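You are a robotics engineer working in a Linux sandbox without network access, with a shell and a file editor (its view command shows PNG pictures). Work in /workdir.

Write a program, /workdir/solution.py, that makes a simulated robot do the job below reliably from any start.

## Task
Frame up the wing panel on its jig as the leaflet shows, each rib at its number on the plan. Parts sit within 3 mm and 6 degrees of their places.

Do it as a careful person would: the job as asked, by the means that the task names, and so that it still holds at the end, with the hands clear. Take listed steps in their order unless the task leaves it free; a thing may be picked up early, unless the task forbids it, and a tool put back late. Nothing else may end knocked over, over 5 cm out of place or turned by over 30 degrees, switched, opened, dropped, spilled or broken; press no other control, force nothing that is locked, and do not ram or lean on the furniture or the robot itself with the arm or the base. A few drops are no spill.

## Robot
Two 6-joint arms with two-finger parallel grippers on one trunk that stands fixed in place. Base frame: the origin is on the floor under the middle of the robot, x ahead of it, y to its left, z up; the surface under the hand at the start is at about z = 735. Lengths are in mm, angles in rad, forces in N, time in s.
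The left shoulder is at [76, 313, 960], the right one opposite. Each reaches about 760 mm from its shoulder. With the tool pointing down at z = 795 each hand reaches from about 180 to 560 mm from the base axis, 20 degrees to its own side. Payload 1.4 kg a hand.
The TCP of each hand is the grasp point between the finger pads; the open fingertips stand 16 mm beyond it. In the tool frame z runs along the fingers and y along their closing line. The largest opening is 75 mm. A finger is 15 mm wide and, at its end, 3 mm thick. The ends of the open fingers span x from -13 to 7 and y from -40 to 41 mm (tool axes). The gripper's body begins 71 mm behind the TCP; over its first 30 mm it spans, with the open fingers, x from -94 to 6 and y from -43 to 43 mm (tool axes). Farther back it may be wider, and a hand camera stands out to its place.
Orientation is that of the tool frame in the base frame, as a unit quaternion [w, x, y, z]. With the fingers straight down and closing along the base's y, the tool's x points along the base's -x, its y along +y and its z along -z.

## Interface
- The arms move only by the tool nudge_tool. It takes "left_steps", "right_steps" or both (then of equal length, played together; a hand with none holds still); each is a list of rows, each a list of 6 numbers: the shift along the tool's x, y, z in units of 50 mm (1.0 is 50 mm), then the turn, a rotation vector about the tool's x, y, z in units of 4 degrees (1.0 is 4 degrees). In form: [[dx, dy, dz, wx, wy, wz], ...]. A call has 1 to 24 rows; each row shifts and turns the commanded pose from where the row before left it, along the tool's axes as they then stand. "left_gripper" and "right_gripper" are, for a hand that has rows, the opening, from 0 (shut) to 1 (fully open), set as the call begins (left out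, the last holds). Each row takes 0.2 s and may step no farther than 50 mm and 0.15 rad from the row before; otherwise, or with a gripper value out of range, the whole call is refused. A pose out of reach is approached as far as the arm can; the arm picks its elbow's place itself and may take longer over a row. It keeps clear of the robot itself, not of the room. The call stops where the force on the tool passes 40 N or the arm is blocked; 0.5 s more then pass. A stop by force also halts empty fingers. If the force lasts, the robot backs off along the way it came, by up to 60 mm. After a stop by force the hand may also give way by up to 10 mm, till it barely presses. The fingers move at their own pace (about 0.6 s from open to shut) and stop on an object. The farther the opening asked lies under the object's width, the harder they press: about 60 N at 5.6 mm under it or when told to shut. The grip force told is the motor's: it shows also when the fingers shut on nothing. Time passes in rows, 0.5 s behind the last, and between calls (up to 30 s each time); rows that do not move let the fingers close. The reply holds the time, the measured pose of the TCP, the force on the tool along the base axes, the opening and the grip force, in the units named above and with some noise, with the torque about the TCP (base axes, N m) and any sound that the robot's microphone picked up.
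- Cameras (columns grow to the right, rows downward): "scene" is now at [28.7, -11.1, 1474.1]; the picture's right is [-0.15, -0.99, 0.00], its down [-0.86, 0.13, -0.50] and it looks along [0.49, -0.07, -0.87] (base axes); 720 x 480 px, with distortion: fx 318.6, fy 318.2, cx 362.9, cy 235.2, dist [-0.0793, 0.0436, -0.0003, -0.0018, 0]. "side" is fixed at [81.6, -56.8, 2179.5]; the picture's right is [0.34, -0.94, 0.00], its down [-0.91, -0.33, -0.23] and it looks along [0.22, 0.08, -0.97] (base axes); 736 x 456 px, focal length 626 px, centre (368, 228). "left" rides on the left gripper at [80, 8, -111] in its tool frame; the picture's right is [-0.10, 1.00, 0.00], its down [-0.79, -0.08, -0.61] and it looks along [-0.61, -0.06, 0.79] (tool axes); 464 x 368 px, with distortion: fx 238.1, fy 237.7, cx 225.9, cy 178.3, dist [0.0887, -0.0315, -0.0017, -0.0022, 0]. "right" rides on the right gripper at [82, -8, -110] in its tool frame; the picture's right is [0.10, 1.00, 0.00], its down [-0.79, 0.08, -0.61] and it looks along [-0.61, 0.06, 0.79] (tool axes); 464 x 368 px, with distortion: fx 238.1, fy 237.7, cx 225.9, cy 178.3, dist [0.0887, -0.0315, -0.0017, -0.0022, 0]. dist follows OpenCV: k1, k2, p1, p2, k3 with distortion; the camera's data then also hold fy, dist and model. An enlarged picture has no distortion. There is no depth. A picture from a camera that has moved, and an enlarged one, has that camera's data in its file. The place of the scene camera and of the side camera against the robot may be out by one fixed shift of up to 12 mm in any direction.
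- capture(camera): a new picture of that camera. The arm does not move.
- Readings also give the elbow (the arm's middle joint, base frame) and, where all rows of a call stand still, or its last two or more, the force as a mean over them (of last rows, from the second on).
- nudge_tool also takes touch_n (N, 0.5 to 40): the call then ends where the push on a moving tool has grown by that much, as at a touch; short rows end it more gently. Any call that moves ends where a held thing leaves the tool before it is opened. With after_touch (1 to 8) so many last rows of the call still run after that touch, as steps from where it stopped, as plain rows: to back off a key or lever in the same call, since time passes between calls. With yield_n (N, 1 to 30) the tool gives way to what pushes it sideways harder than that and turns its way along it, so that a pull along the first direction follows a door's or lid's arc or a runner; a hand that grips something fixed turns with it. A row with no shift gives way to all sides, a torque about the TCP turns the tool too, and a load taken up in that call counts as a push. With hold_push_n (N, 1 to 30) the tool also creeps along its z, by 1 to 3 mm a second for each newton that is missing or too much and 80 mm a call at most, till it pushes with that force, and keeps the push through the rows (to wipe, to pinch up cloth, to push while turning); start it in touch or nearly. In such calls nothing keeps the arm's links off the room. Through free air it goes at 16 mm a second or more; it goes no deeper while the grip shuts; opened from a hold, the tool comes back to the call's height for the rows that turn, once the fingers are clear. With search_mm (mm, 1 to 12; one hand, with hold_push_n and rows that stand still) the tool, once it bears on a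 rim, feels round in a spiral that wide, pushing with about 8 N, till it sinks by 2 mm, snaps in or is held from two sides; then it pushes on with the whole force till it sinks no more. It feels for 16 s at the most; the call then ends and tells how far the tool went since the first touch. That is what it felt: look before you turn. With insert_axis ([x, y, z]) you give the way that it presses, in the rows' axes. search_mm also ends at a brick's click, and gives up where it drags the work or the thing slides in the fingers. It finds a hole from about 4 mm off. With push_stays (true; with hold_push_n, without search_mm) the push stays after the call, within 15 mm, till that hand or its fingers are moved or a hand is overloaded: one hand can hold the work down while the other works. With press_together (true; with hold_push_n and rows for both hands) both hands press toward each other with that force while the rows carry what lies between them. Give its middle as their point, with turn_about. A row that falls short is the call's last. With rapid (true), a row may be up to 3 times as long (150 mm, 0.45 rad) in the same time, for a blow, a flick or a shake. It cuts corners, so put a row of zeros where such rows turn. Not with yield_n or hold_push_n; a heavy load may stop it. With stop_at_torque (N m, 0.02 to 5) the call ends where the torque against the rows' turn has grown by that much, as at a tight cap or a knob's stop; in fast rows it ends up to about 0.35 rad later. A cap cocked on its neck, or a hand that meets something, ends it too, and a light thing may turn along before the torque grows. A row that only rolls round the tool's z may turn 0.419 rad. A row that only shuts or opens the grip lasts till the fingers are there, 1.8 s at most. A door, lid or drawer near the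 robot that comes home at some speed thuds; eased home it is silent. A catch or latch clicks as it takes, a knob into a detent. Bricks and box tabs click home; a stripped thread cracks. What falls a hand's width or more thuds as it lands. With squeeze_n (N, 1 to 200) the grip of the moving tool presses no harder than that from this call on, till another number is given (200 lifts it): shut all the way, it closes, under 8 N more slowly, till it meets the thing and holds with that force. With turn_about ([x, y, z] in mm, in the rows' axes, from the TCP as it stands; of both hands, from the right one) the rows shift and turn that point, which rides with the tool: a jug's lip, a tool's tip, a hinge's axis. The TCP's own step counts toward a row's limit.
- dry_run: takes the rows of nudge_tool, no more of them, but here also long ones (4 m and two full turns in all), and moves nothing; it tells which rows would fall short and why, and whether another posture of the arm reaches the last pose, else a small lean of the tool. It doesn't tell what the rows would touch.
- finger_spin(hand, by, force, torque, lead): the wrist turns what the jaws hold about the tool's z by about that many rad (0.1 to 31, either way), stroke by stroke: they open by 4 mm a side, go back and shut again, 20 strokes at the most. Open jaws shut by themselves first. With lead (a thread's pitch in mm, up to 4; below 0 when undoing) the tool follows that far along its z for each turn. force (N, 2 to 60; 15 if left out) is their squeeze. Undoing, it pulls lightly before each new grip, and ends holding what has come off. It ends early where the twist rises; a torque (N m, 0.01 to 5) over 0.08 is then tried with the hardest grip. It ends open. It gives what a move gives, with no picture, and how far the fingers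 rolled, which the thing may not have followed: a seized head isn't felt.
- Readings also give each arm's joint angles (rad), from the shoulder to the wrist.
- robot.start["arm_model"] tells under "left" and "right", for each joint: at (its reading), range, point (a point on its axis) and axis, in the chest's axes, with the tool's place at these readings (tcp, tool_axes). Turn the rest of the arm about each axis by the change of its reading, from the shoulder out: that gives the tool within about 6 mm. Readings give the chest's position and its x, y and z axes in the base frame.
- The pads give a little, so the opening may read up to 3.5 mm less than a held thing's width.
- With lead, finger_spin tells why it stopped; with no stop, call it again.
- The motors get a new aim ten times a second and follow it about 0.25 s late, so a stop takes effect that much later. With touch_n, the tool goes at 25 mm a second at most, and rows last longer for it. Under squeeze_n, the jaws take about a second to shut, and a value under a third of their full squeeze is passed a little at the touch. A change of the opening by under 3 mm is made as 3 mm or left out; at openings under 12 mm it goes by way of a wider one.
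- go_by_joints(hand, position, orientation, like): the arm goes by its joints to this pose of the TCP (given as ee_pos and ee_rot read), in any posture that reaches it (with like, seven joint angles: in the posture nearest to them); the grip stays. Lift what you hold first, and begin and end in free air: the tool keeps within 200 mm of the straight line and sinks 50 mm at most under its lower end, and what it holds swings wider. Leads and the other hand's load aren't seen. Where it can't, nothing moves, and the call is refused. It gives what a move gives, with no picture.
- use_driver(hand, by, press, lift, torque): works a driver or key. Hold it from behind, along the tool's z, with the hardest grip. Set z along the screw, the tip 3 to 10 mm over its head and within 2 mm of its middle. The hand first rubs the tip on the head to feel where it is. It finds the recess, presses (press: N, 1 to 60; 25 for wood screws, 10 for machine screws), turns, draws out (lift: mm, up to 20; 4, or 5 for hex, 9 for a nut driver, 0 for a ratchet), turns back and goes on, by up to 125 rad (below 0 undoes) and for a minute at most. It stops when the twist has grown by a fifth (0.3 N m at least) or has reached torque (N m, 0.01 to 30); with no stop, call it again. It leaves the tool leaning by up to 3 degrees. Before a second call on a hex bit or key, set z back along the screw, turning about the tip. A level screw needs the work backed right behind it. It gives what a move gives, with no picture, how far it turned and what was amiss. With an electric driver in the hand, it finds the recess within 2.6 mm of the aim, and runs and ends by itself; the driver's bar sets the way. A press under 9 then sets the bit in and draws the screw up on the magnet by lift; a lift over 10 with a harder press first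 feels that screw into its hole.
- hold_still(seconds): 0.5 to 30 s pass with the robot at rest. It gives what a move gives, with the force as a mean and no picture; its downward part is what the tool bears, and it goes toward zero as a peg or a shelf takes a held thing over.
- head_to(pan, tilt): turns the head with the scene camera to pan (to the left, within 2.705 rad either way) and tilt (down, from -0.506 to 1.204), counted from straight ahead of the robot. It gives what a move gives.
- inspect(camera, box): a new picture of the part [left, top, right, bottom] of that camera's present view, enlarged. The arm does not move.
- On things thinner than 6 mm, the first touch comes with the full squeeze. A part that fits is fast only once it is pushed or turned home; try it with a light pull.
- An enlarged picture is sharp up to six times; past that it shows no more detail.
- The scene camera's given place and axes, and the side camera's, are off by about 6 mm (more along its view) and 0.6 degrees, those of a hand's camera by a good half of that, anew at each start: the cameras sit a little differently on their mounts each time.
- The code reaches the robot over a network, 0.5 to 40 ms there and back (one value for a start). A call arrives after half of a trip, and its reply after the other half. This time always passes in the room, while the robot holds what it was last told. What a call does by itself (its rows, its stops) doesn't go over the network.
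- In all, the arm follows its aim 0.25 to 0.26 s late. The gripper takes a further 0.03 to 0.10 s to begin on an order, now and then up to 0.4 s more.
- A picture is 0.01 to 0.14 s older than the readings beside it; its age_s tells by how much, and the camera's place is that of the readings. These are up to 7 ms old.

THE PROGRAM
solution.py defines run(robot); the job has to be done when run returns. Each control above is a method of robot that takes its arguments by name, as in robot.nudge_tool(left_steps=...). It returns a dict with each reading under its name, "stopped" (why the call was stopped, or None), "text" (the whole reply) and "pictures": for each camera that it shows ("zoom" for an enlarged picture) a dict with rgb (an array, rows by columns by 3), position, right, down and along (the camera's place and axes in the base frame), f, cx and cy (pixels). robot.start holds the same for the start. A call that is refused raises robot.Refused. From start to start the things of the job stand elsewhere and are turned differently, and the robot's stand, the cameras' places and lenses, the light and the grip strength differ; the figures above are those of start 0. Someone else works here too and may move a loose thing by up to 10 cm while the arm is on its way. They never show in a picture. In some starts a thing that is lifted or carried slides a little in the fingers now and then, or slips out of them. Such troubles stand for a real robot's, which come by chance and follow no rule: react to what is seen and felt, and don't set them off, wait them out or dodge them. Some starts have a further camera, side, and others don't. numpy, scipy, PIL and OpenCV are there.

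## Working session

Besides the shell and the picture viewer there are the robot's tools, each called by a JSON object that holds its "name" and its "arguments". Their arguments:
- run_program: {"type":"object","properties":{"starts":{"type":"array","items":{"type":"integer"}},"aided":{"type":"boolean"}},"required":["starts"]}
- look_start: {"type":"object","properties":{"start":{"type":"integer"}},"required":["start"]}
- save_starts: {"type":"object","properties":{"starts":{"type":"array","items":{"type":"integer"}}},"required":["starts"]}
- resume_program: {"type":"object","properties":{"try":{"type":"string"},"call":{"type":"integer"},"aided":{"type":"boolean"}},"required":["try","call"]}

Start 0 reads:
time: 0.0
left_ee_pos: [244.7, 483.5, 1017.8]
left_ee_rot: [0.0, -0.005, 1.0, 0.0]
left_contact_force: [-0.9, 0.8, -0.9]
left_wrist_torque: [0.03, -0.01, 0.01]
left_width: 74.9
left_finger_force: 0.1
left_joint angles: [-0.679, 0.091, 0.0, 1.581, 1.471, 1.571, -0.668]
left_elbow: [94.0, 326.9, 1222.9]
right_ee_pos: [312.4, -114.5, 966.1]
right_ee_rot: [0.001, -0.005, 1.0, 0.006]
right_contact_force: [-0.5, 0.2, -0.4]
right_wrist_torque: [0.01, -0.01, 0.01]
right_width: 74.9
right_finger_force: 0.1
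right_joint angles: [0.555, 0.291, 0.0, 1.545, 1.297, 1.562, 0.546]
right_elbow: [141.1, -248.9, 1212.9]
chest position: [-0.0, -0.2, 960.0]
chest axes: [[1.0, 0.0, 0.0], [0.0, 1.0, 0.0], [0.0, 0.0, 1.0]]
head pan, tilt: [-0.148, 1.047]
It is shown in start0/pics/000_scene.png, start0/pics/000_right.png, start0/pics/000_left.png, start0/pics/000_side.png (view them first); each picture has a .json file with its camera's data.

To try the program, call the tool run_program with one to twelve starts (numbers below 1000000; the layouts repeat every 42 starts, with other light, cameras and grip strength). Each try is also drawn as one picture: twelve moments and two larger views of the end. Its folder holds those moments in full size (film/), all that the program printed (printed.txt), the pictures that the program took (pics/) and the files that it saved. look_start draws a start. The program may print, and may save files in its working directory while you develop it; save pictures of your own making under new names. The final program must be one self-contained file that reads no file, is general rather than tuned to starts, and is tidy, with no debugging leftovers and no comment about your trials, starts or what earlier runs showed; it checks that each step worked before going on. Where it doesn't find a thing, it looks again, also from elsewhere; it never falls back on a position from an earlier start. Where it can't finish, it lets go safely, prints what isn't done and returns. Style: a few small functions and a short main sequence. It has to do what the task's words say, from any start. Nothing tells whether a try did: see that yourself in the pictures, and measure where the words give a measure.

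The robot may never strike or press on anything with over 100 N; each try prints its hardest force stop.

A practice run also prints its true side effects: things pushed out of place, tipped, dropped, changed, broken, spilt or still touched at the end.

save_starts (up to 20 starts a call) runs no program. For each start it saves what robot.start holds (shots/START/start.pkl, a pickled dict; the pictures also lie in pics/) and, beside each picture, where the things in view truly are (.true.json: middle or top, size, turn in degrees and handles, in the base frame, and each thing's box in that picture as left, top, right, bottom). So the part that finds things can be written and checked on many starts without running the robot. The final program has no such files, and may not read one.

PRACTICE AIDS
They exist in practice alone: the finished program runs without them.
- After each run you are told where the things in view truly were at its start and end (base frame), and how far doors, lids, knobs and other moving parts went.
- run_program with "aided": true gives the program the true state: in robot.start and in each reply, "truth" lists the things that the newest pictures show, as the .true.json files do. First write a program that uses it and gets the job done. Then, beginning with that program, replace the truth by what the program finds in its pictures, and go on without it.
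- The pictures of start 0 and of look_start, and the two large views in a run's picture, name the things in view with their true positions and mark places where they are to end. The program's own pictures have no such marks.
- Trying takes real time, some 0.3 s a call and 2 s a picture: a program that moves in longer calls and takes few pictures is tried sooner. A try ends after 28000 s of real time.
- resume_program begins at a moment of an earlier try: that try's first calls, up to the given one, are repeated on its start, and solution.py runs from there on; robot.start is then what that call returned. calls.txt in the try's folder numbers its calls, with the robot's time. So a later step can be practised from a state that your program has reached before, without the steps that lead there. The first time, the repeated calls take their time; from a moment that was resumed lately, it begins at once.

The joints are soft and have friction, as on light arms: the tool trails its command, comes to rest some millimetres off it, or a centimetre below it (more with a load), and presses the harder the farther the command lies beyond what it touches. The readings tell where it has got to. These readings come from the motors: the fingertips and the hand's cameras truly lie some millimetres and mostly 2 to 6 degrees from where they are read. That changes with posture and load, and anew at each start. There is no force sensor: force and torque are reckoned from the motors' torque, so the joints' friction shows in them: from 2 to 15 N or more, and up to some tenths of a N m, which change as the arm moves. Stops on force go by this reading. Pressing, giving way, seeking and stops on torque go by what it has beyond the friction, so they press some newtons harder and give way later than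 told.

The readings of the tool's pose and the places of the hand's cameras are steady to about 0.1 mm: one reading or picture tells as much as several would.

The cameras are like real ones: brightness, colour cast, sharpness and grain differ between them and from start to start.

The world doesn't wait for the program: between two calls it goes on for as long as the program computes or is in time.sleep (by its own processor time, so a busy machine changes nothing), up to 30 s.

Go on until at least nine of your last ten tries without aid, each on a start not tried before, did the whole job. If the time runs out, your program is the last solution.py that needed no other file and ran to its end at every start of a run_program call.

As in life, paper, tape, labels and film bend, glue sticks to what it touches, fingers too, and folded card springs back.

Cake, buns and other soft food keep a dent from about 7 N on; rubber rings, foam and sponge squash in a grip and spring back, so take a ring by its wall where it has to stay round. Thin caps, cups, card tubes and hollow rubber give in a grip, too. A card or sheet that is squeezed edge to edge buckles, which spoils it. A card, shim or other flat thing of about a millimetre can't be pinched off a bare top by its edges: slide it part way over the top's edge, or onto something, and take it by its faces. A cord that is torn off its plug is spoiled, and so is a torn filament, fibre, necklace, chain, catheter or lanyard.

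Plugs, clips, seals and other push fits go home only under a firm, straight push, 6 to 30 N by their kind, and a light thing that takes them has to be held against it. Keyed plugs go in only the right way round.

```bash
cd /workdir && ls -laR . | head -50 && cat start0/pics/*.json | head -300; nproc; free -g; python3 -V
```

```text
.:
total 16
drwxr-xr-x  4 agent agent 4096 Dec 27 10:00 .
drwxr-xr-x 22 root  root  4096 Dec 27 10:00 ..
drwxr-xr-x  2 agent agent 4096 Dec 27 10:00 pics
drwxr-xr-x  3 agent agent 4096 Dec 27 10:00 start0

./pics:
total 8
drwxr-xr-x 2 agent agent 4096 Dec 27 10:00 .
drwxr-xr-x 4 agent agent 4096 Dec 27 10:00 ..

./start0:
total 12
drwxr-xr-x 3 agent agent 4096 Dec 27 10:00 .
drwxr-xr-x 4 agent agent 4096 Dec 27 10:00 ..
drwxr-xr-x 2 agent agent 4096 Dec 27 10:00 pics

./start0/pics:
total 1528
drwxr-xr-x 2 agent agent   4096 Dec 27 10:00 .
drwxr-xr-x 3 agent agent   4096 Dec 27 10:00 ..
-rw-r--r-- 1 agent agent    278 Jan  1  1970 000_left.json
-rw-r--r-- 1 agent agent 245285 Jan  1  1970 000_left.png
-rw-r--r-- 1 agent agent    276 Jan  1  1970 000_right.json
-rw-r--r-- 1 agent agent 274846 Jan  1  1970 000_right.png
-rw-r--r-- 1 agent agent    275 Jan  1  1970 000_scene.json
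-rw-r--r-- 1 agent agent 472960 Jan  1  1970 000_scene.png
-rw-r--r-- 1 agent agent    194 Jan  1  1970 000_side.json
-rw-r--r-- 1 agent agent 537327 Jan  1  1970 000_side.png
{"position": [164.6, 490.4, 1127.9], "right": [0.0859, 0.9963, -0.0011], "down": [0.7873, -0.0672, 0.6129], "along": [0.6105, -0.0535, -0.7902], "f": 238.1, "cx": 225.9, "cy": 178.3, "fy": 237.7, "dist": [0.0887, -0.0315, -0.0017, -0.0022, 0], "model": "radial", "age_s": 0.045}{"position": [231.5, -125.6, 1074.7], "right": [-0.1073, 0.9941, 0.011], "down": [0.7848, 0.0779, 0.6149], "along": [0.6104, 0.0747, -0.7886], "f": 238.1, "cx": 225.9, "cy": 178.3, "fy": 237.7, "dist": [0.0887, -0.0315, -0.0017, -0.0022, 0], "model": "radial", "age_s": 0.045}{"position": [28.7, -11.1, 1474.1], "right": [-0.147, -0.9891, 0.0], "down": [-0.8569, 0.1273, -0.4995], "along": [0.4941, -0.0734, -0.8663], "f": 318.6, "cx": 362.9, "cy": 235.2, "fy": 318.2, "dist": [-0.0793, 0.0436, -0.0003, -0.0018, 0], "model": "radial", "age_s": 0.033}{"position": [81.6, -56.8, 2179.5], "right": [0.3397, -0.9405, 0.0], "down": [-0.9146, -0.3303, -0.2332], "along": [0.2193, 0.0792, -0.9724], "f": 626.4, "cx": 368.0, "cy": 228.0, "age_s": 0.07}2
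               total        used        free      shared  buff/cache   available
Mem:               3           0           3           0           0           3
Swap:              0           0           0
Python 3.13.15
```

View /workdir/start0/pics/000_scene.png

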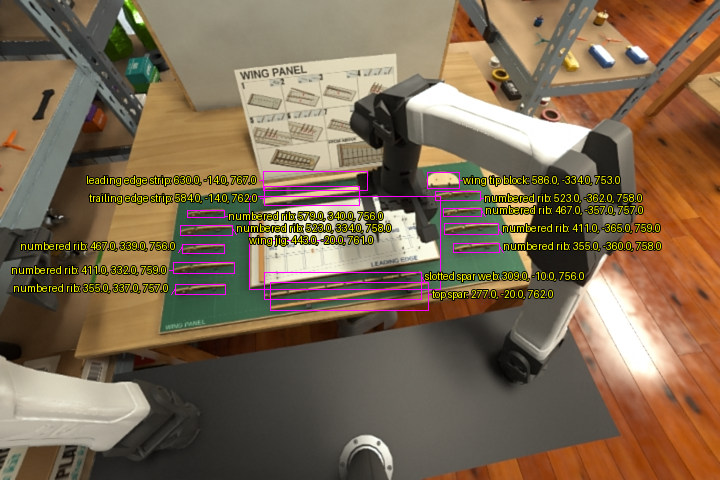

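View /workdir/start0/pics/000_right.png

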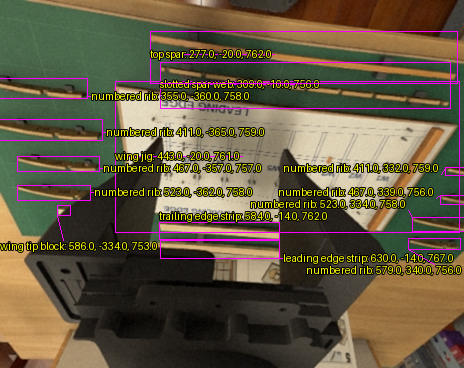

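View /workdir/start0/pics/000_left.png

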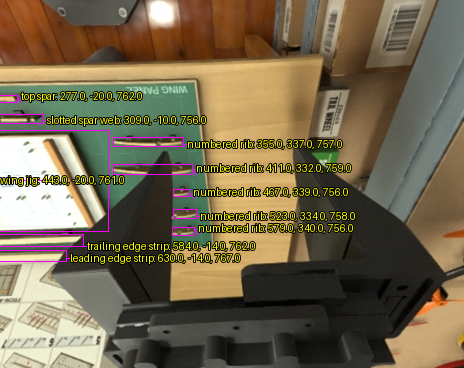

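View /workdir/start0/pics/000_side.png

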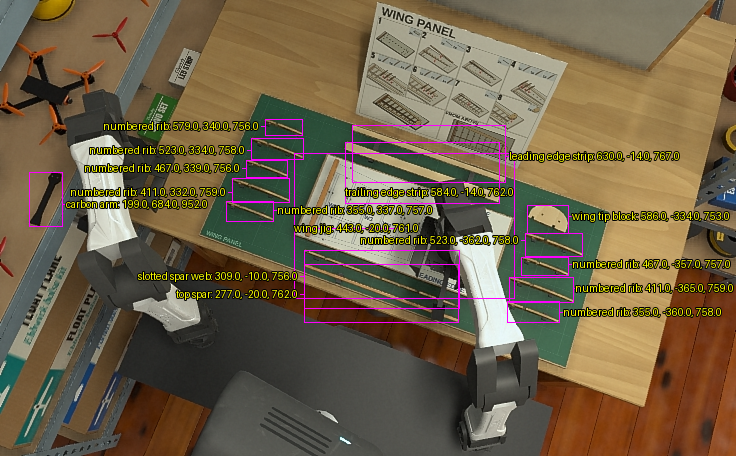

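{"name": "save_starts", "arguments": {"starts": [0,1,2,3,4,5,6,7,8,9,10,11,12,13,14,15,16,17,18,19]}}

```text
shots/0: start.pkl, pics/000_scene.true.json, pics/000_right.true.json, pics/000_left.true.json, pics/000_side.true.json
shots/1: start.pkl, pics/000_scene.true.json, pics/000_right.true.json, pics/000_left.true.json, pics/000_side.true.json
shots/2: start.pkl, pics/000_scene.true.json, pics/000_right.true.json, pics/000_left.true.json, pics/000_side.true.json
shots/3: start.pkl, pics/000_scene.true.json, pics/000_right.true.json, pics/000_left.true.json, pics/000_side.true.json
shots/4: start.pkl, pics/000_scene.true.json, pics/000_right.true.json, pics/000_left.true.json, pics/000_side.true.json
shots/5: start.pkl, pics/000_scene.true.json, pics/000_right.true.json, pics/000_left.true.json, pics/000_side.true.json
shots/6: start.pkl, pics/000_scene.true.json, pics/000_right.true.json, pics/000_left.true.json, pics/000_side.true.json
shots/7: start.pkl, pics/000_scene.true.json, pics/000_right.true.json, pics/000_left.true.json, pics/000_side.true.json
shots/8: start.pkl, pics/000_scene.true.json, pics/000_right.true.json, pics/000_left.true.json, pics/000_side.true.json
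shots/9: start.pkl, pics/000_scene.true.json, pics/000_right.true.json, pics/000_left.true.json, pics/000_side.true.json
shots/10: start.pkl, pics/000_scene.true.json, pics/000_right.true.json, pics/000_left.true.json, pics/000_side.true.json
shots/11: start.pkl, pics/000_scene.true.json, pics/000_right.true.json, pics/000_left.true.json, pics/000_side.true.json
shots/12: start.pkl, pics/000_scene.true.json, pics/000_right.true.json, pics/000_left.true.json, pics/000_side.true.json
shots/13: start.pkl, pics/000_scene.true.json, pics/000_right.true.json, pics/000_left.true.json, pics/000_side.true.json
shots/14: start.pkl, pics/000_scene.true.json, pics/000_right.true.json, pics/000_left.true.json, pics/000_side.true.json
shots/15: start.pkl, pics/000_scene.true.json, pics/000_right.true.json, pics/000_left.true.json, pics/000_side.true.json
shots/16: start.pkl, pics/000_scene.true.json, pics/000_right.true.json, pics/000_left.true.json, pics/000_side.true.json
shots/17: start.pkl, pics/000_scene.true.json, pics/000_right.true.json, pics/000_left.true.json, pics/000_side.true.json
shots/18: start.pkl, pics/000_scene.true.json, pics/000_right.true.json, pics/000_left.true.json, pics/000_side.true.json
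shots/19: start.pkl, pics/000_scene.true.json, pics/000_right.true.json, pics/000_left.true.json, pics/000_side.true.json
```

```bash
cd /workdir && ls shots/0 shots/0/pics; cat shots/0/pics/*scene.true.json; python3 -c "
import pickle
d=pickle.load(open('shots/0/start.pkl','rb'))
for k,v in d.items():
    if k=='pictures':
        for c,p in v.items(): print(c,{a:(b if a!='rgb' else b.shape) for a,b in p.items()})
    else: print(k,v)
"; pip list 2>/dev/null
```

```text
shots/0:
pics
start.pkl

shots/0/pics:
000_left.json
000_left.png
000_left.true.json
000_right.json
000_right.png
000_right.true.json
000_scene.json
000_scene.png
000_scene.true.json
000_side.json
000_side.png
000_side.true.json
{"time_s": 0.0, "things": [{"name": "wing jig", "centre": [443.0, -20.0, 761.0], "size": [470.0, 214.0, 28.0], "yaw": -90.0, "tilt": 0, "foot_top_z": [747.0, 775.0], "box": [249, 196, 440, 289]}, {"name": "leading edge strip", "centre": [630.0, -14.0, 767.0], "size": [384.0, 28.0, 17.0], "yaw": -93.0, "tilt": 0, "foot_top_z": [759.0, 776.0], "box": [263, 171, 367, 190]}, {"name": "trailing edge strip", "centre": [584.0, -14.0, 762.0], "size": [384.0, 63.0, 7.0], "yaw": -84.0, "tilt": 0, "foot_top_z": [759.0, 766.0], "box": [264, 186, 359, 205]}, {"name": "slotted spar web", "centre": [309.0, -10.0, 756.0], "size": [376.0, 4.0, 19.0], "yaw": -90.0, "tilt": 0, "foot_top_z": [747.0, 766.0], "box": [264, 272, 421, 299]}, {"name": "numbered rib", "centre": [411.0, -365.0, 759.0], "size": [4.0, 152.0, 25.0], "yaw": -180.0, "tilt": 0, "foot_top_z": [747.0, 772.0], "box": [444, 223, 498, 234]}, {"name": "numbered rib", "centre": [411.0, 332.0, 759.0], "size": [4.0, 145.0, 24.0], "yaw": 180.0, "tilt": 0, "foot_top_z": [747.0, 771.0], "box": [173, 262, 234, 273]}, {"name": "numbered rib",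 "centre": [523.0, -362.0, 758.0], "size": [4.0, 138.0, 23.0], "yaw": 180.0, "tilt": 0, "foot_top_z": [747.0, 770.0], "box": [435, 191, 480, 200]}, {"name": "numbered rib", "centre": [523.0, 334.0, 758.0], "size": [4.0, 131.0, 22.0], "yaw": 180.0, "tilt": 0, "foot_top_z": [747.0, 769.0], "box": [180, 225, 232, 235]}, {"name": "numbered rib", "centre": [355.0, -360.0, 758.0], "size": [4.0, 124.0, 21.0], "yaw": -180.0, "tilt": 0, "foot_top_z": [747.0, 768.0], "box": [453, 243, 499, 252]}, {"name": "numbered rib", "centre": [355.0, 337.0, 757.0], "size": [4.0, 117.0, 20.0], "yaw": -180.0, "tilt": 0, "foot_top_z": [747.0, 767.0], "box": [175, 284, 225, 294]}, {"name": "numbered rib", "centre": [467.0, -357.0, 757.0], "size": [4.0, 110.0, 19.0], "yaw": 180.0, "tilt": 0, "foot_top_z": [747.0, 766.0], "box": [443, 208, 481, 216]}, {"name": "numbered rib", "centre": [467.0, 339.0, 756.0], "size": [4.0, 103.0, 18.0], "yaw": 180.0, "tilt": 0, "foot_top_z": [747.0, 765.0], "box": [182, 244, 224, 253]}, {"name": "numbered rib", "centre": [579.0, 340.0, 756.0], "size": [4.0, 96.0, 17.0], "yaw": 180.0, "tilt": 0, "foot_top_z": [747.0, 764.0], "box": [187, 210, 224, 217]}, {"name": "top spar", "centre": [277.0, -20.0, 762.0], "size": [372.0, 6.0, 6.0], "yaw": -90.0, "tilt": 0, "foot_top_z": [759.0, 765.0], "box": [270, 282, 428, 310]}, {"name": "wing tip block", "centre": [586.0, -334.0, 753.0], "size": [47.0, 92.0, 12.0], "yaw": -4.0, "tilt": 0, "foot_top_z": [747.0, 759.0], "box": [427, 172, 459, 188]}, {"name": "carbon arm", "centre": [199.0, 684.0, 952.0], "size": [115.0, 26.0, 5.0], "yaw": 3.0, "tilt": 0, "foot_top_z": [950.0, 955.0]}]}stopped None
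text time: 0.0
left_ee_pos: [244.7, 483.5, 1017.8]
left_ee_rot: [0.0, -0.005, 1.0, 0.0]
left_contact_force: [-0.9, 0.8, -0.9]
left_wrist_torque: [0.03, -0.01, 0.01]
left_width: 74.9
left_finger_force: 0.1
left_joint angles: [-0.679, 0.091, 0.0, 1.581, 1.471, 1.571, -0.668]
left_elbow: [94.0, 326.9, 1222.9]
right_ee_pos: [312.4, -114.5, 966.1]
right_ee_rot: [0.001, -0.005, 1.0, 0.006]
right_contact_force: [-0.5, 0.2, -0.4]
right_wrist_torque: [0.01, -0.01, 0.01]
right_width: 74.9
right_finger_force: 0.1
right_joint angles: [0.555, 0.291, 0.0, 1.545, 1.297, 1.562, 0.546]
right_elbow: [141.1, -248.9, 1212.9]
chest position: [-0.0, -0.2, 960.0]
chest axes: [[1.0, 0.0, 0.0], [0.0, 1.0, 0.0], [0.0, 0.0, 1.0]]
head pan, tilt: [-0.148, 1.047]
time 0.0
left_ee_pos [244.7, 483.5, 1017.8]
left_ee_rot [0.0, -0.005, 1.0, 0.0]
left_contact_force [-0.9, 0.8, -0.9]
left_wrist_torque [0.03, -0.01, 0.01]
left_width 74.9
left_finger_force 0.1
left_joint angles [-0.679, 0.091, 0.0, 1.581, 1.471, 1.571, -0.668]
left_elbow [94.0, 326.9, 1222.9]
right_ee_pos [312.4, -114.5, 966.1]
right_ee_rot [0.001, -0.005, 1.0, 0.006]
right_contact_force [-0.5, 0.2, -0.4]
right_wrist_torque [0.01, -0.01, 0.01]
right_width 74.9
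right_finger_force 0.1
right_joint angles [0.555, 0.291, 0.0, 1.545, 1.297, 1.562, 0.546]
right_elbow [141.1, -248.9, 1212.9]
chest position [-0.0, -0.2, 960.0]
chest axes [[1.0, 0.0, 0.0], [0.0, 1.0, 0.0], [0.0, 0.0, 1.0]]
head pan, tilt [-0.148, 1.047]
scene {'position': array([  28.7,  -11.1, 1474.1]), 'right': array([-0.147 , -0.9891,  0.    ]), 'down': array([-0.8569,  0.1273, -0.4995]), 'along': array([ 0.4941, -0.0734, -0.8663]), 'f': 318.6, 'cx': 362.9, 'cy': 235.2, 'fy': 318.2, 'dist': array([-0.0793,  0.0436, -0.0003, -0.0018,  0.    ]), 'model': 'radial', 'age_s': 0.033, 'rgb': (480, 720, 3)}
right {'position': array([ 231.5, -125.6, 1074.7]), 'right': array([-0.1073,  0.9941,  0.011 ]), 'down': array([0.7848, 0.0779, 0.6149]), 'along': array([ 0.6104,  0.0747, -0.7886]), 'f': 238.1, 'cx': 225.9, 'cy': 178.3, 'fy': 237.7, 'dist': array([ 0.0887, -0.0315, -0.0017, -0.0022,  0.    ]), 'model': 'radial', 'age_s': 0.045, 'rgb': (368, 464, 3)}
left {'position': array([ 164.6,  490.4, 1127.9]), 'right': array([ 0.0859,  0.9963, -0.0011]), 'down': array([ 0.7873, -0.0672,  0.6129]), 'along': array([ 0.6105, -0.0535, -0.7902]), 'f': 238.1, 'cx': 225.9, 'cy': 178.3, 'fy': 237.7, 'dist': array([ 0.0887, -0.0315, -0.0017, -0.0022,  0.    ]), 'model': 'radial', 'age_s': 0.045, 'rgb': (368, 464, 3)}
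side {'position': array([  81.6,  -56.8, 2179.5]), 'right': array([ 0.3397, -0.9405,  0.    ]), 'down': array([-0.9146, -0.3303, -0.2332]), 'along': array([ 0.2193,  0.0792, -0.9724]), 'f': 626.4, 'cx': 368.0, 'cy': 228.0, 'age_s': 0.07, 'rgb': (456, 736, 3)}
arm_model {'left': {'at': [-0.67841, 0.09006, 0.0, 1.58057, 1.47096, 1.57027, -0.66776], 'range': [[-2.58309, 3.01942], [-1.53589, 2.05949], [0.0, 0.0], [0.03491, 3.05433], [-1.53589, 1.53589], [0.03491, 3.10669], [-2.05949, 2.05949]], 'point': [[60.0, 300.0, -40.9], [75.6, 312.5, 0.0], [75.6, 312.5, 0.0], [94.1, 327.4, 262.9], [288.6, 484.2, 298.2], [319.3, 509.0, 224.2], [288.5, 484.2, 188.9]], 'axis': [[0.0, 0.0, -1.0], [-0.6275, 0.7786, 0.0], [0.0, 0.0, 0.0], [-0.6275, 0.7786, 0.0], [-0.6275, 0.7786, 0.0], [0.7786, 0.6275, -0.0001], [-0.0003, 0.0005, 1.0]], 'slides': [False, False, False, False, False, False, False], 'tcp': [244.6, 483.6, 57.9], 'tool_axes': [[-0.9999, -0.0107, -0.0003], [-0.0107, 0.9999, -0.0005], [0.0003, -0.0005, -1.0]]}, 'right': {'at': [0.55554, 0.29164, 0.0, 1.54479, 1.29713, 1.56172, 0.54646], 'range': [[-2.58309, 3.01942], [-1.53589, 2.05949], [0.0, 0.0], [0.03491, 3.05433], [-1.53589, 1.53589], [0.03491, 3.10669], [-2.05949, 2.05949]], 'point': [[60.0, -300.0, -40.9], [77.0, -289.4, 0.0], [77.0, -289.4, 0.0], [141.5, -249.4, 252.8], [355.7, -116.4, 246.4], [389.8, -95.3, 172.7], [356.3, -115.7, 137.1]], 'axis': [[0.0, 0.0, 1.0], [-0.5274, 0.8496, 0.0], [0.0, 0.0, 0.0], [-0.5274, 0.8496, 0.0], [-0.5274, 0.8496, 0.0], [-0.8496, -0.5274, -0.008], [0.002, 0.0119, -0.9999]], 'slides': [False, False, False, False, False, False, False], 'tcp': [312.6, -114.5, 6.0], 'tool_axes': [[-1.0, -0.0092, -0.0021], [-0.0092, 0.9999, 0.0119], [0.002, 0.0119, -0.9999]]}}
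```

```bash
cd /workdir && cat > solution.py <<'EOF'
import numpy as np
from PIL import Image
def run(robot):
    s=robot.start
    print(s.keys())
    # move right arm away
    r=robot.nudge_tool(right_steps=[[0.3,-0.9,-0.1,0,0,0]]*8)
    print(r['text'])
    print(r.keys(), r['pictures'].keys())
    r=robot.inspect(camera='scene',box=[225,45,425,178])
    print(r['text'])
    z=r['pictures']['zoom']; print({k:(v if k!='rgb' else v.shape) for k,v in z.items()})
    for box in ([230,55,330,122],[310,50,410,117],[240,105,340,172],[315,105,415,172],[240,175,450,315],[240,190,360,270],[330,190,450,270],[160,200,280,300],[410,165,530,265],[250,255,350,320],[250,160,350,220]):
        r=robot.inspect(camera='scene',box=box)
        z=r['pictures']['zoom']; print({k:(v if k!='rgb' else v.shape) for k,v in z.items()})
EOF
```

```text
(no output)
```

{"name": "run_program", "arguments": {"starts": [0], "aided": true}}

```text
start 0: the program ran to its end; ended at 3 s after 13 calls; force stops 0; side effects: none; picture: runs/002_start0/film.png
truly, at the start (base frame, mm): wing jig middle [443.0, -20.0, 761.0], turned -90.0 degrees; leading edge strip middle [630.0, -14.0, 767.0], turned -93.0 degrees; trailing edge strip middle [584.0, -14.0, 762.0], turned -84.0 degrees; slotted spar web middle [309.0, -10.0, 756.0], turned -90.0 degrees; numbered rib middle [411.0, -365.0, 759.0], turned -180.0 degrees; numbered rib middle [411.0, 332.0, 759.0], turned 180.0 degrees; numbered rib middle [523.0, -362.0, 758.0], turned 180.0 degrees; numbered rib middle [523.0, 334.0, 758.0], turned 180.0 degrees; numbered rib middle [355.0, -360.0, 758.0], turned -180.0 degrees; numbered rib middle [355.0, 337.0, 757.0], turned -180.0 degrees; numbered rib middle [467.0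, -357.0, 757.0], turned 180.0 degrees; numbered rib middle [467.0, 339.0, 756.0], turned 180.0 degrees; numbered rib middle [579.0, 340.0, 756.0], turned 180.0 degrees; top spar middle [277.0, -20.0, 762.0], turned -90.0 degrees; wing tip block middle [586.0, -334.0, 753.0], turned -4.0 degrees; carbon arm middle [199.0, 684.0, 952.0], turned 3.0 degrees
truly, at the end (base frame, mm): wing jig middle [443.0, -20.0, 761.0], turned -90.0 degrees; leading edge strip middle [630.0, -14.0, 767.0], turned -93.0 degrees; trailing edge strip middle [584.0, -14.0, 762.0], turned -84.0 degrees; slotted spar web middle [309.0, -10.0, 756.0], turned -90.0 degrees; numbered rib middle [411.0, -365.0, 759.0], turned -180.0 degrees; numbered rib middle [411.0, 332.0, 759.0], turned 180.0 degrees; numbered rib middle [523.0, -362.0, 758.0], turned 180.0 degrees; numbered rib middle [523.0, 334.0, 758.0], turned 180.0 degrees; numbered rib middle [355.0, -360.0, 758.0], turned -180.0 degrees; numbered rib middle [355.0, 337.0, 757.0], turned -180.0 degrees; numbered rib middle [467.0, -357.0, 757.0], turned 180.0 degrees; numbered rib middle [467.0, 339.0, 756.0], turned 180.0 degrees; numbered rib middle [579.0, 340.0, 756.0], turned 180.0 degrees; top spar middle [277.0, -20.0, 762.0], turned -90.0 degrees; wing tip block middle [586.0, -334.0, 753.0], turned -4.0 degrees; carbon arm middle [199.0, 684.0, 952.0], turned 3.0 degrees
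9891,  0.    ]), 'down': array([-0.8569,  0.1274, -0.4995]), 'along': array([ 0.4941, -0.0734, -0.8663]), 'f': 2182.2, 'cx': 378.6, 'cy': 1300.6, 'age_s': 0.032, 'rgb': (482, 720, 3)}
{'position': array([  28.7,  -11.2, 1474.1]), 'right': array([-0.147 , -0.9891,  0.    ]), 'down': array([-0.8569,  0.1274, -0.4995]), 'along': array([ 0.4941, -0.0735, -0.8663]), 'f': 2211.8, 'cx': 874.1, 'cy': 922.6, 'age_s': 0.039, 'rgb': (482, 720, 3)}
{'position': array([  28.7,  -11.2, 1474.1]), 'right': array([-0.147 , -0.9891,  0.    ]), 'down': array([-0.8569,  0.1274, -0.4995]), 'along': array([ 0.4941, -0.0734, -0.8663]), 'f': 2233.7, 'cx': 344.0, 'cy': 927.1, 'age_s': 0.022, 'rgb': (482, 720, 3)}
{'position': array([  28.7,  -11.2, 1474.1]), 'right': array([-0.147 , -0.9891,  0.    ]), 'down': array([-0.8569,  0.1274, -0.4995]), 'along': array([ 0.4941, -0.0734, -0.8663]), 'f': 1078.8, 'cx': 421.4, 'cy': 207.0, 'age_s': 0.018, 'rgb': (482, 720, 3)}
{'position': array([  28.7,  -11.2, 1474.1]), 'right': array([-0.147 , -0.9891,  0.    ]), 'down': array([-0.8569,  0.1274, -0.4995]), 'along': array([ 0.4941, -0.0734, -0.8663]), 'f': 1892.3, 'cx': 737.2, 'cy': 272.2, 'age_s': 0.025, 'rgb': (482, 720, 3)}
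{'position': array([  28.7,  -11.2, 1474.1]), 'right': array([-0.147 , -0.9891,  0.    ]), 'down': array([-0.8569,  0.1274, -0.4995]), 'along': array([ 0.4941, -0.0734, -0.8663]), 'f': 1899.0, 'cx': 196.5, 'cy': 272.3, 'age_s': 0.031, 'rgb': (482, 720, 3)}
{'position': array([  28.7,  -11.1, 1474.1]), 'right': array([-0.147 , -0.9891,  0.    ]), 'down': array([-0.8569,  0.1274, -0.4995]), 'along': array([ 0.4941, -0.0734, -0.8663]), 'f': 1495.9, 'cx': 1043.2, 'cy': 169.1, 'age_s': 0.038, 'rgb': (482, 720, 3)}
{'position': array([  28.7,  -11.2, 1474.1]), 'right': array([-0.147 , -0.9891,  0.    ]), 'down': array([-0.8569,  0.1274, -0.4995]), 'along': array([ 0.4941, -0.0734, -0.8663]), 'f': 1499.7, 'cx': -154.6, 'cy': 338.5, 'age_s': 0.021, 'rgb': (482, 720, 3)}
{'position': array([  28.7,  -11.2, 1474.1]), 'right': array([-0.147 , -0.9891,  0.    ]), 'down': array([-0.8569,  0.1273, -0.4995]), 'along': array([ 0.4941, -0.0734, -0.8663]), 'f': 2262.2, 'cx': 811.5, 'cy': -134.8, 'age_s': 0.027, 'rgb': (482, 720, 3)}
{'position': array([  28.7,  -11.1, 1474.1]), 'right': array([-0.147 , -0.9891,  0.    ]), 'down': array([-0.8569,  0.1273, -0.4995]), 'along': array([ 0.4941, -0.0734, -0.8663]), 'f': 2266.0, 'cx': 811.7, 'cy': 566.0, 'age_s': 0.034, 'rgb': (482, 720, 3)}
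```

```bash
cd /workdir && ls -R runs | head -80; head -60 runs/002_start0/printed.txt; cat runs/002_start0/calls.txt
```

```text
runs:
002_start0

runs/002_start0:
calls.txt
film
film.png
pics
printed.txt
solution.py

runs/002_start0/film:
00_0s.png
01_0s.png
02_0s.png
03_0s.png
04_0s.png
05_0s.png
06_3s.png
07_3s.png
08_3s.png
09_3s.png
10_3s.png
11_3s.png

runs/002_start0/pics:
000_left.json
000_left.png
000_right.json
000_right.png
000_scene.json
000_scene.png
000_side.json
000_side.png
002_zoom.json
002_zoom.png
003_zoom.json
003_zoom.png
004_zoom.json
004_zoom.png
005_zoom.json
005_zoom.png
006_zoom.json
006_zoom.png
007_zoom.json
007_zoom.png
008_zoom.json
008_zoom.png
009_zoom.json
009_zoom.png
010_zoom.json
010_zoom.png
011_zoom.json
011_zoom.png
012_zoom.json
012_zoom.png
013_zoom.json
013_zoom.png
dict_keys(['stopped', 'text', 'time', 'left_ee_pos', 'left_ee_rot', 'left_contact_force', 'left_wrist_torque', 'left_width', 'left_finger_force', 'left_joint angles', 'left_elbow', 'right_ee_pos', 'right_ee_rot', 'right_contact_force', 'right_wrist_torque', 'right_width', 'right_finger_force', 'right_joint angles', 'right_elbow', 'chest position', 'chest axes', 'head pan, tilt', 'truth', 'pictures', 'arm_model'])
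time: 2.2
left_ee_pos: [244.8, 483.5, 1017.8]
left_ee_rot: [0.0, -0.005, 1.0, 0.0]
left_contact_force: [0.1, -1.0, -0.2]
left_wrist_torque: [0.01, 0.0, 0.01]
left_width: 74.9
left_finger_force: 0.0
left_joint angles: [-0.677, 0.091, 0.0, 1.581, 1.471, 1.571, -0.668]
left_elbow: [94.0, 326.9, 1222.9]
right_ee_pos: [196.0, -469.7, 996.9]
right_ee_rot: [0.001, 0.023, 1.0, -0.002]
right_contact_force: [-3.2, 2.5, -4.2]
right_wrist_torque: [0.02, -0.09, -0.1]
right_width: 74.9
right_finger_force: 0.1
right_joint angles: [-0.761, -0.091, 0.0, 1.847, 1.382, 1.571, -0.716]
right_elbow: [56.8, -297.2, 1222.9]
right joints allow a turn about the tool's z of: [3.142, -1.222]
chest position: [-0.0, -0.3, 960.0]
chest axes: [[1.0, 0.0, 0.0], [0.0, 1.0, 0.0001], [0.0, -0.0001, 1.0]]
head pan, tilt: [-0.148, 1.047]
dict_keys(['stopped', 'text', 'time', 'left_ee_pos', 'left_ee_rot', 'left_contact_force', 'left_wrist_torque', 'left_width', 'left_finger_force', 'left_joint angles', 'left_elbow', 'right_ee_pos', 'right_ee_rot', 'right_contact_force', 'right_wrist_torque', 'right_width', 'right_finger_force', 'right_joint angles', 'right_elbow', "right joints allow a turn about the tool's z of", 'chest position', 'chest axes', 'head pan, tilt', 'truth', 'pictures']) dict_keys([])
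3.48 times; it has an f, cx and cy of its own
{'position': array([  28.7,  -11.2, 1474.1]), 'right': array([-1.470e-01, -9.891e-01, -1.000e-04]), 'down': array([-0.8569,  0.1274, -0.4995]), 'along': array([ 0.4941, -0.0734, -0.8663]), 'f': 1107.9, 'cx': 495.1, 'cy': 681.7, 'age_s': 0.029, 'rgb': (482, 720, 3)}
{'position': array([  28.7,  -11.2, 1474.1]), 'right': array([-0.147 , -0.9891,  0.    ]), 'down': array([-0.8569,  0.1274, -0.4995]), 'along': array([ 0.4941, -0.0734, -0.8663]), 'f': 2161.2, 'cx': 934.8, 'cy': 1258.0, 'age_s': 0.026, 'rgb': (482, 720, 3)}
{'position': array([  28.7,  -11.2, 1474.1]), 'right': array([-0.147 , -0.9891,  0.    ]), 'down': array([-0.8569,  0.1274, -0.4995]), 'along': array([ 0.4941, -0.0734, -0.8663]), 'f': 2182.2, 'cx': 378.6, 'cy': 1300.6, 'age_s': 0.032, 'rgb': (482, 720, 3)}
{'position': array([  28.7,  -11.2, 1474.1]), 'right': array([-0.147 , -0.9891,  0.    ]), 'down': array([-0.8569,  0.1274, -0.4995]), 'along': array([ 0.4941, -0.0735, -0.8663]), 'f': 2211.8, 'cx': 874.1, 'cy': 922.6, 'age_s': 0.039, 'rgb': (482, 720, 3)}
{'position': array([  28.7,  -11.2, 1474.1]), 'right': array([-0.147 , -0.9891,  0.    ]), 'down': array([-0.8569,  0.1274, -0.4995]), 'along': array([ 0.4941, -0.0734, -0.8663]), 'f': 2233.7, 'cx': 344.0, 'cy': 927.1, 'age_s': 0.022, 'rgb': (482, 720, 3)}
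{'position': array([  28.7,  -11.2, 1474.1]), 'right': array([-0.147 , -0.9891,  0.    ]), 'down': array([-0.8569,  0.1274, -0.4995]), 'along': array([ 0.4941, -0.0734, -0.8663]), 'f': 1078.8, 'cx': 421.4, 'cy': 207.0, 'age_s': 0.018, 'rgb': (482, 720, 3)}
{'position': array([  28.7,  -11.2, 1474.1]), 'right': array([-0.147 , -0.9891,  0.    ]), 'down': array([-0.8569,  0.1274, -0.4995]), 'along': array([ 0.4941, -0.0734, -0.8663]), 'f': 1892.3, 'cx': 737.2, 'cy': 272.2, 'age_s': 0.025, 'rgb': (482, 720, 3)}
{'position': array([  28.7,  -11.2, 1474.1]), 'right': array([-0.147 , -0.9891,  0.    ]), 'down': array([-0.8569,  0.1274, -0.4995]), 'along': array([ 0.4941, -0.0734, -0.8663]), 'f': 1899.0, 'cx': 196.5, 'cy': 272.3, 'age_s': 0.031, 'rgb': (482, 720, 3)}
{'position': array([  28.7,  -11.1, 1474.1]), 'right': array([-0.147 , -0.9891,  0.    ]), 'down': array([-0.8569,  0.1274, -0.4995]), 'along': array([ 0.4941, -0.0734, -0.8663]), 'f': 1495.9, 'cx': 1043.2, 'cy': 169.1, 'age_s': 0.038, 'rgb': (482, 720, 3)}
{'position': array([  28.7,  -11.2, 1474.1]), 'right': array([-0.147 , -0.9891,  0.    ]), 'down': array([-0.8569,  0.1274, -0.4995]), 'along': array([ 0.4941, -0.0734, -0.8663]), 'f': 1499.7, 'cx': -154.6, 'cy': 338.5, 'age_s': 0.021, 'rgb': (482, 720, 3)}
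{'position': array([  28.7,  -11.2, 1474.1]), 'right': array([-0.147 , -0.9891,  0.    ]), 'down': array([-0.8569,  0.1273, -0.4995]), 'along': array([ 0.4941, -0.0734, -0.8663]), 'f': 2262.2, 'cx': 811.5, 'cy': -134.8, 'age_s': 0.027, 'rgb': (482, 720, 3)}
{'position': array([  28.7,  -11.1, 1474.1]), 'right': array([-0.147 , -0.9891,  0.    ]), 'down': array([-0.8569,  0.1273, -0.4995]), 'along': array([ 0.4941, -0.0734, -0.8663]), 'f': 2266.0, 'cx': 811.7, 'cy': 566.0, 'age_s': 0.034, 'rgb': (482, 720, 3)}
1 2.2 s nudge_tool
2 2.2 s inspect
3 2.3 s inspect
4 2.3 s inspect
5 2.4 s inspect
6 2.4 s inspect
7 2.4 s inspect
8 2.5 s inspect
9 2.5 s inspect
10 2.5 s inspect
11 2.6 s inspect
12 2.6 s inspect
13 2.7 s inspect
```

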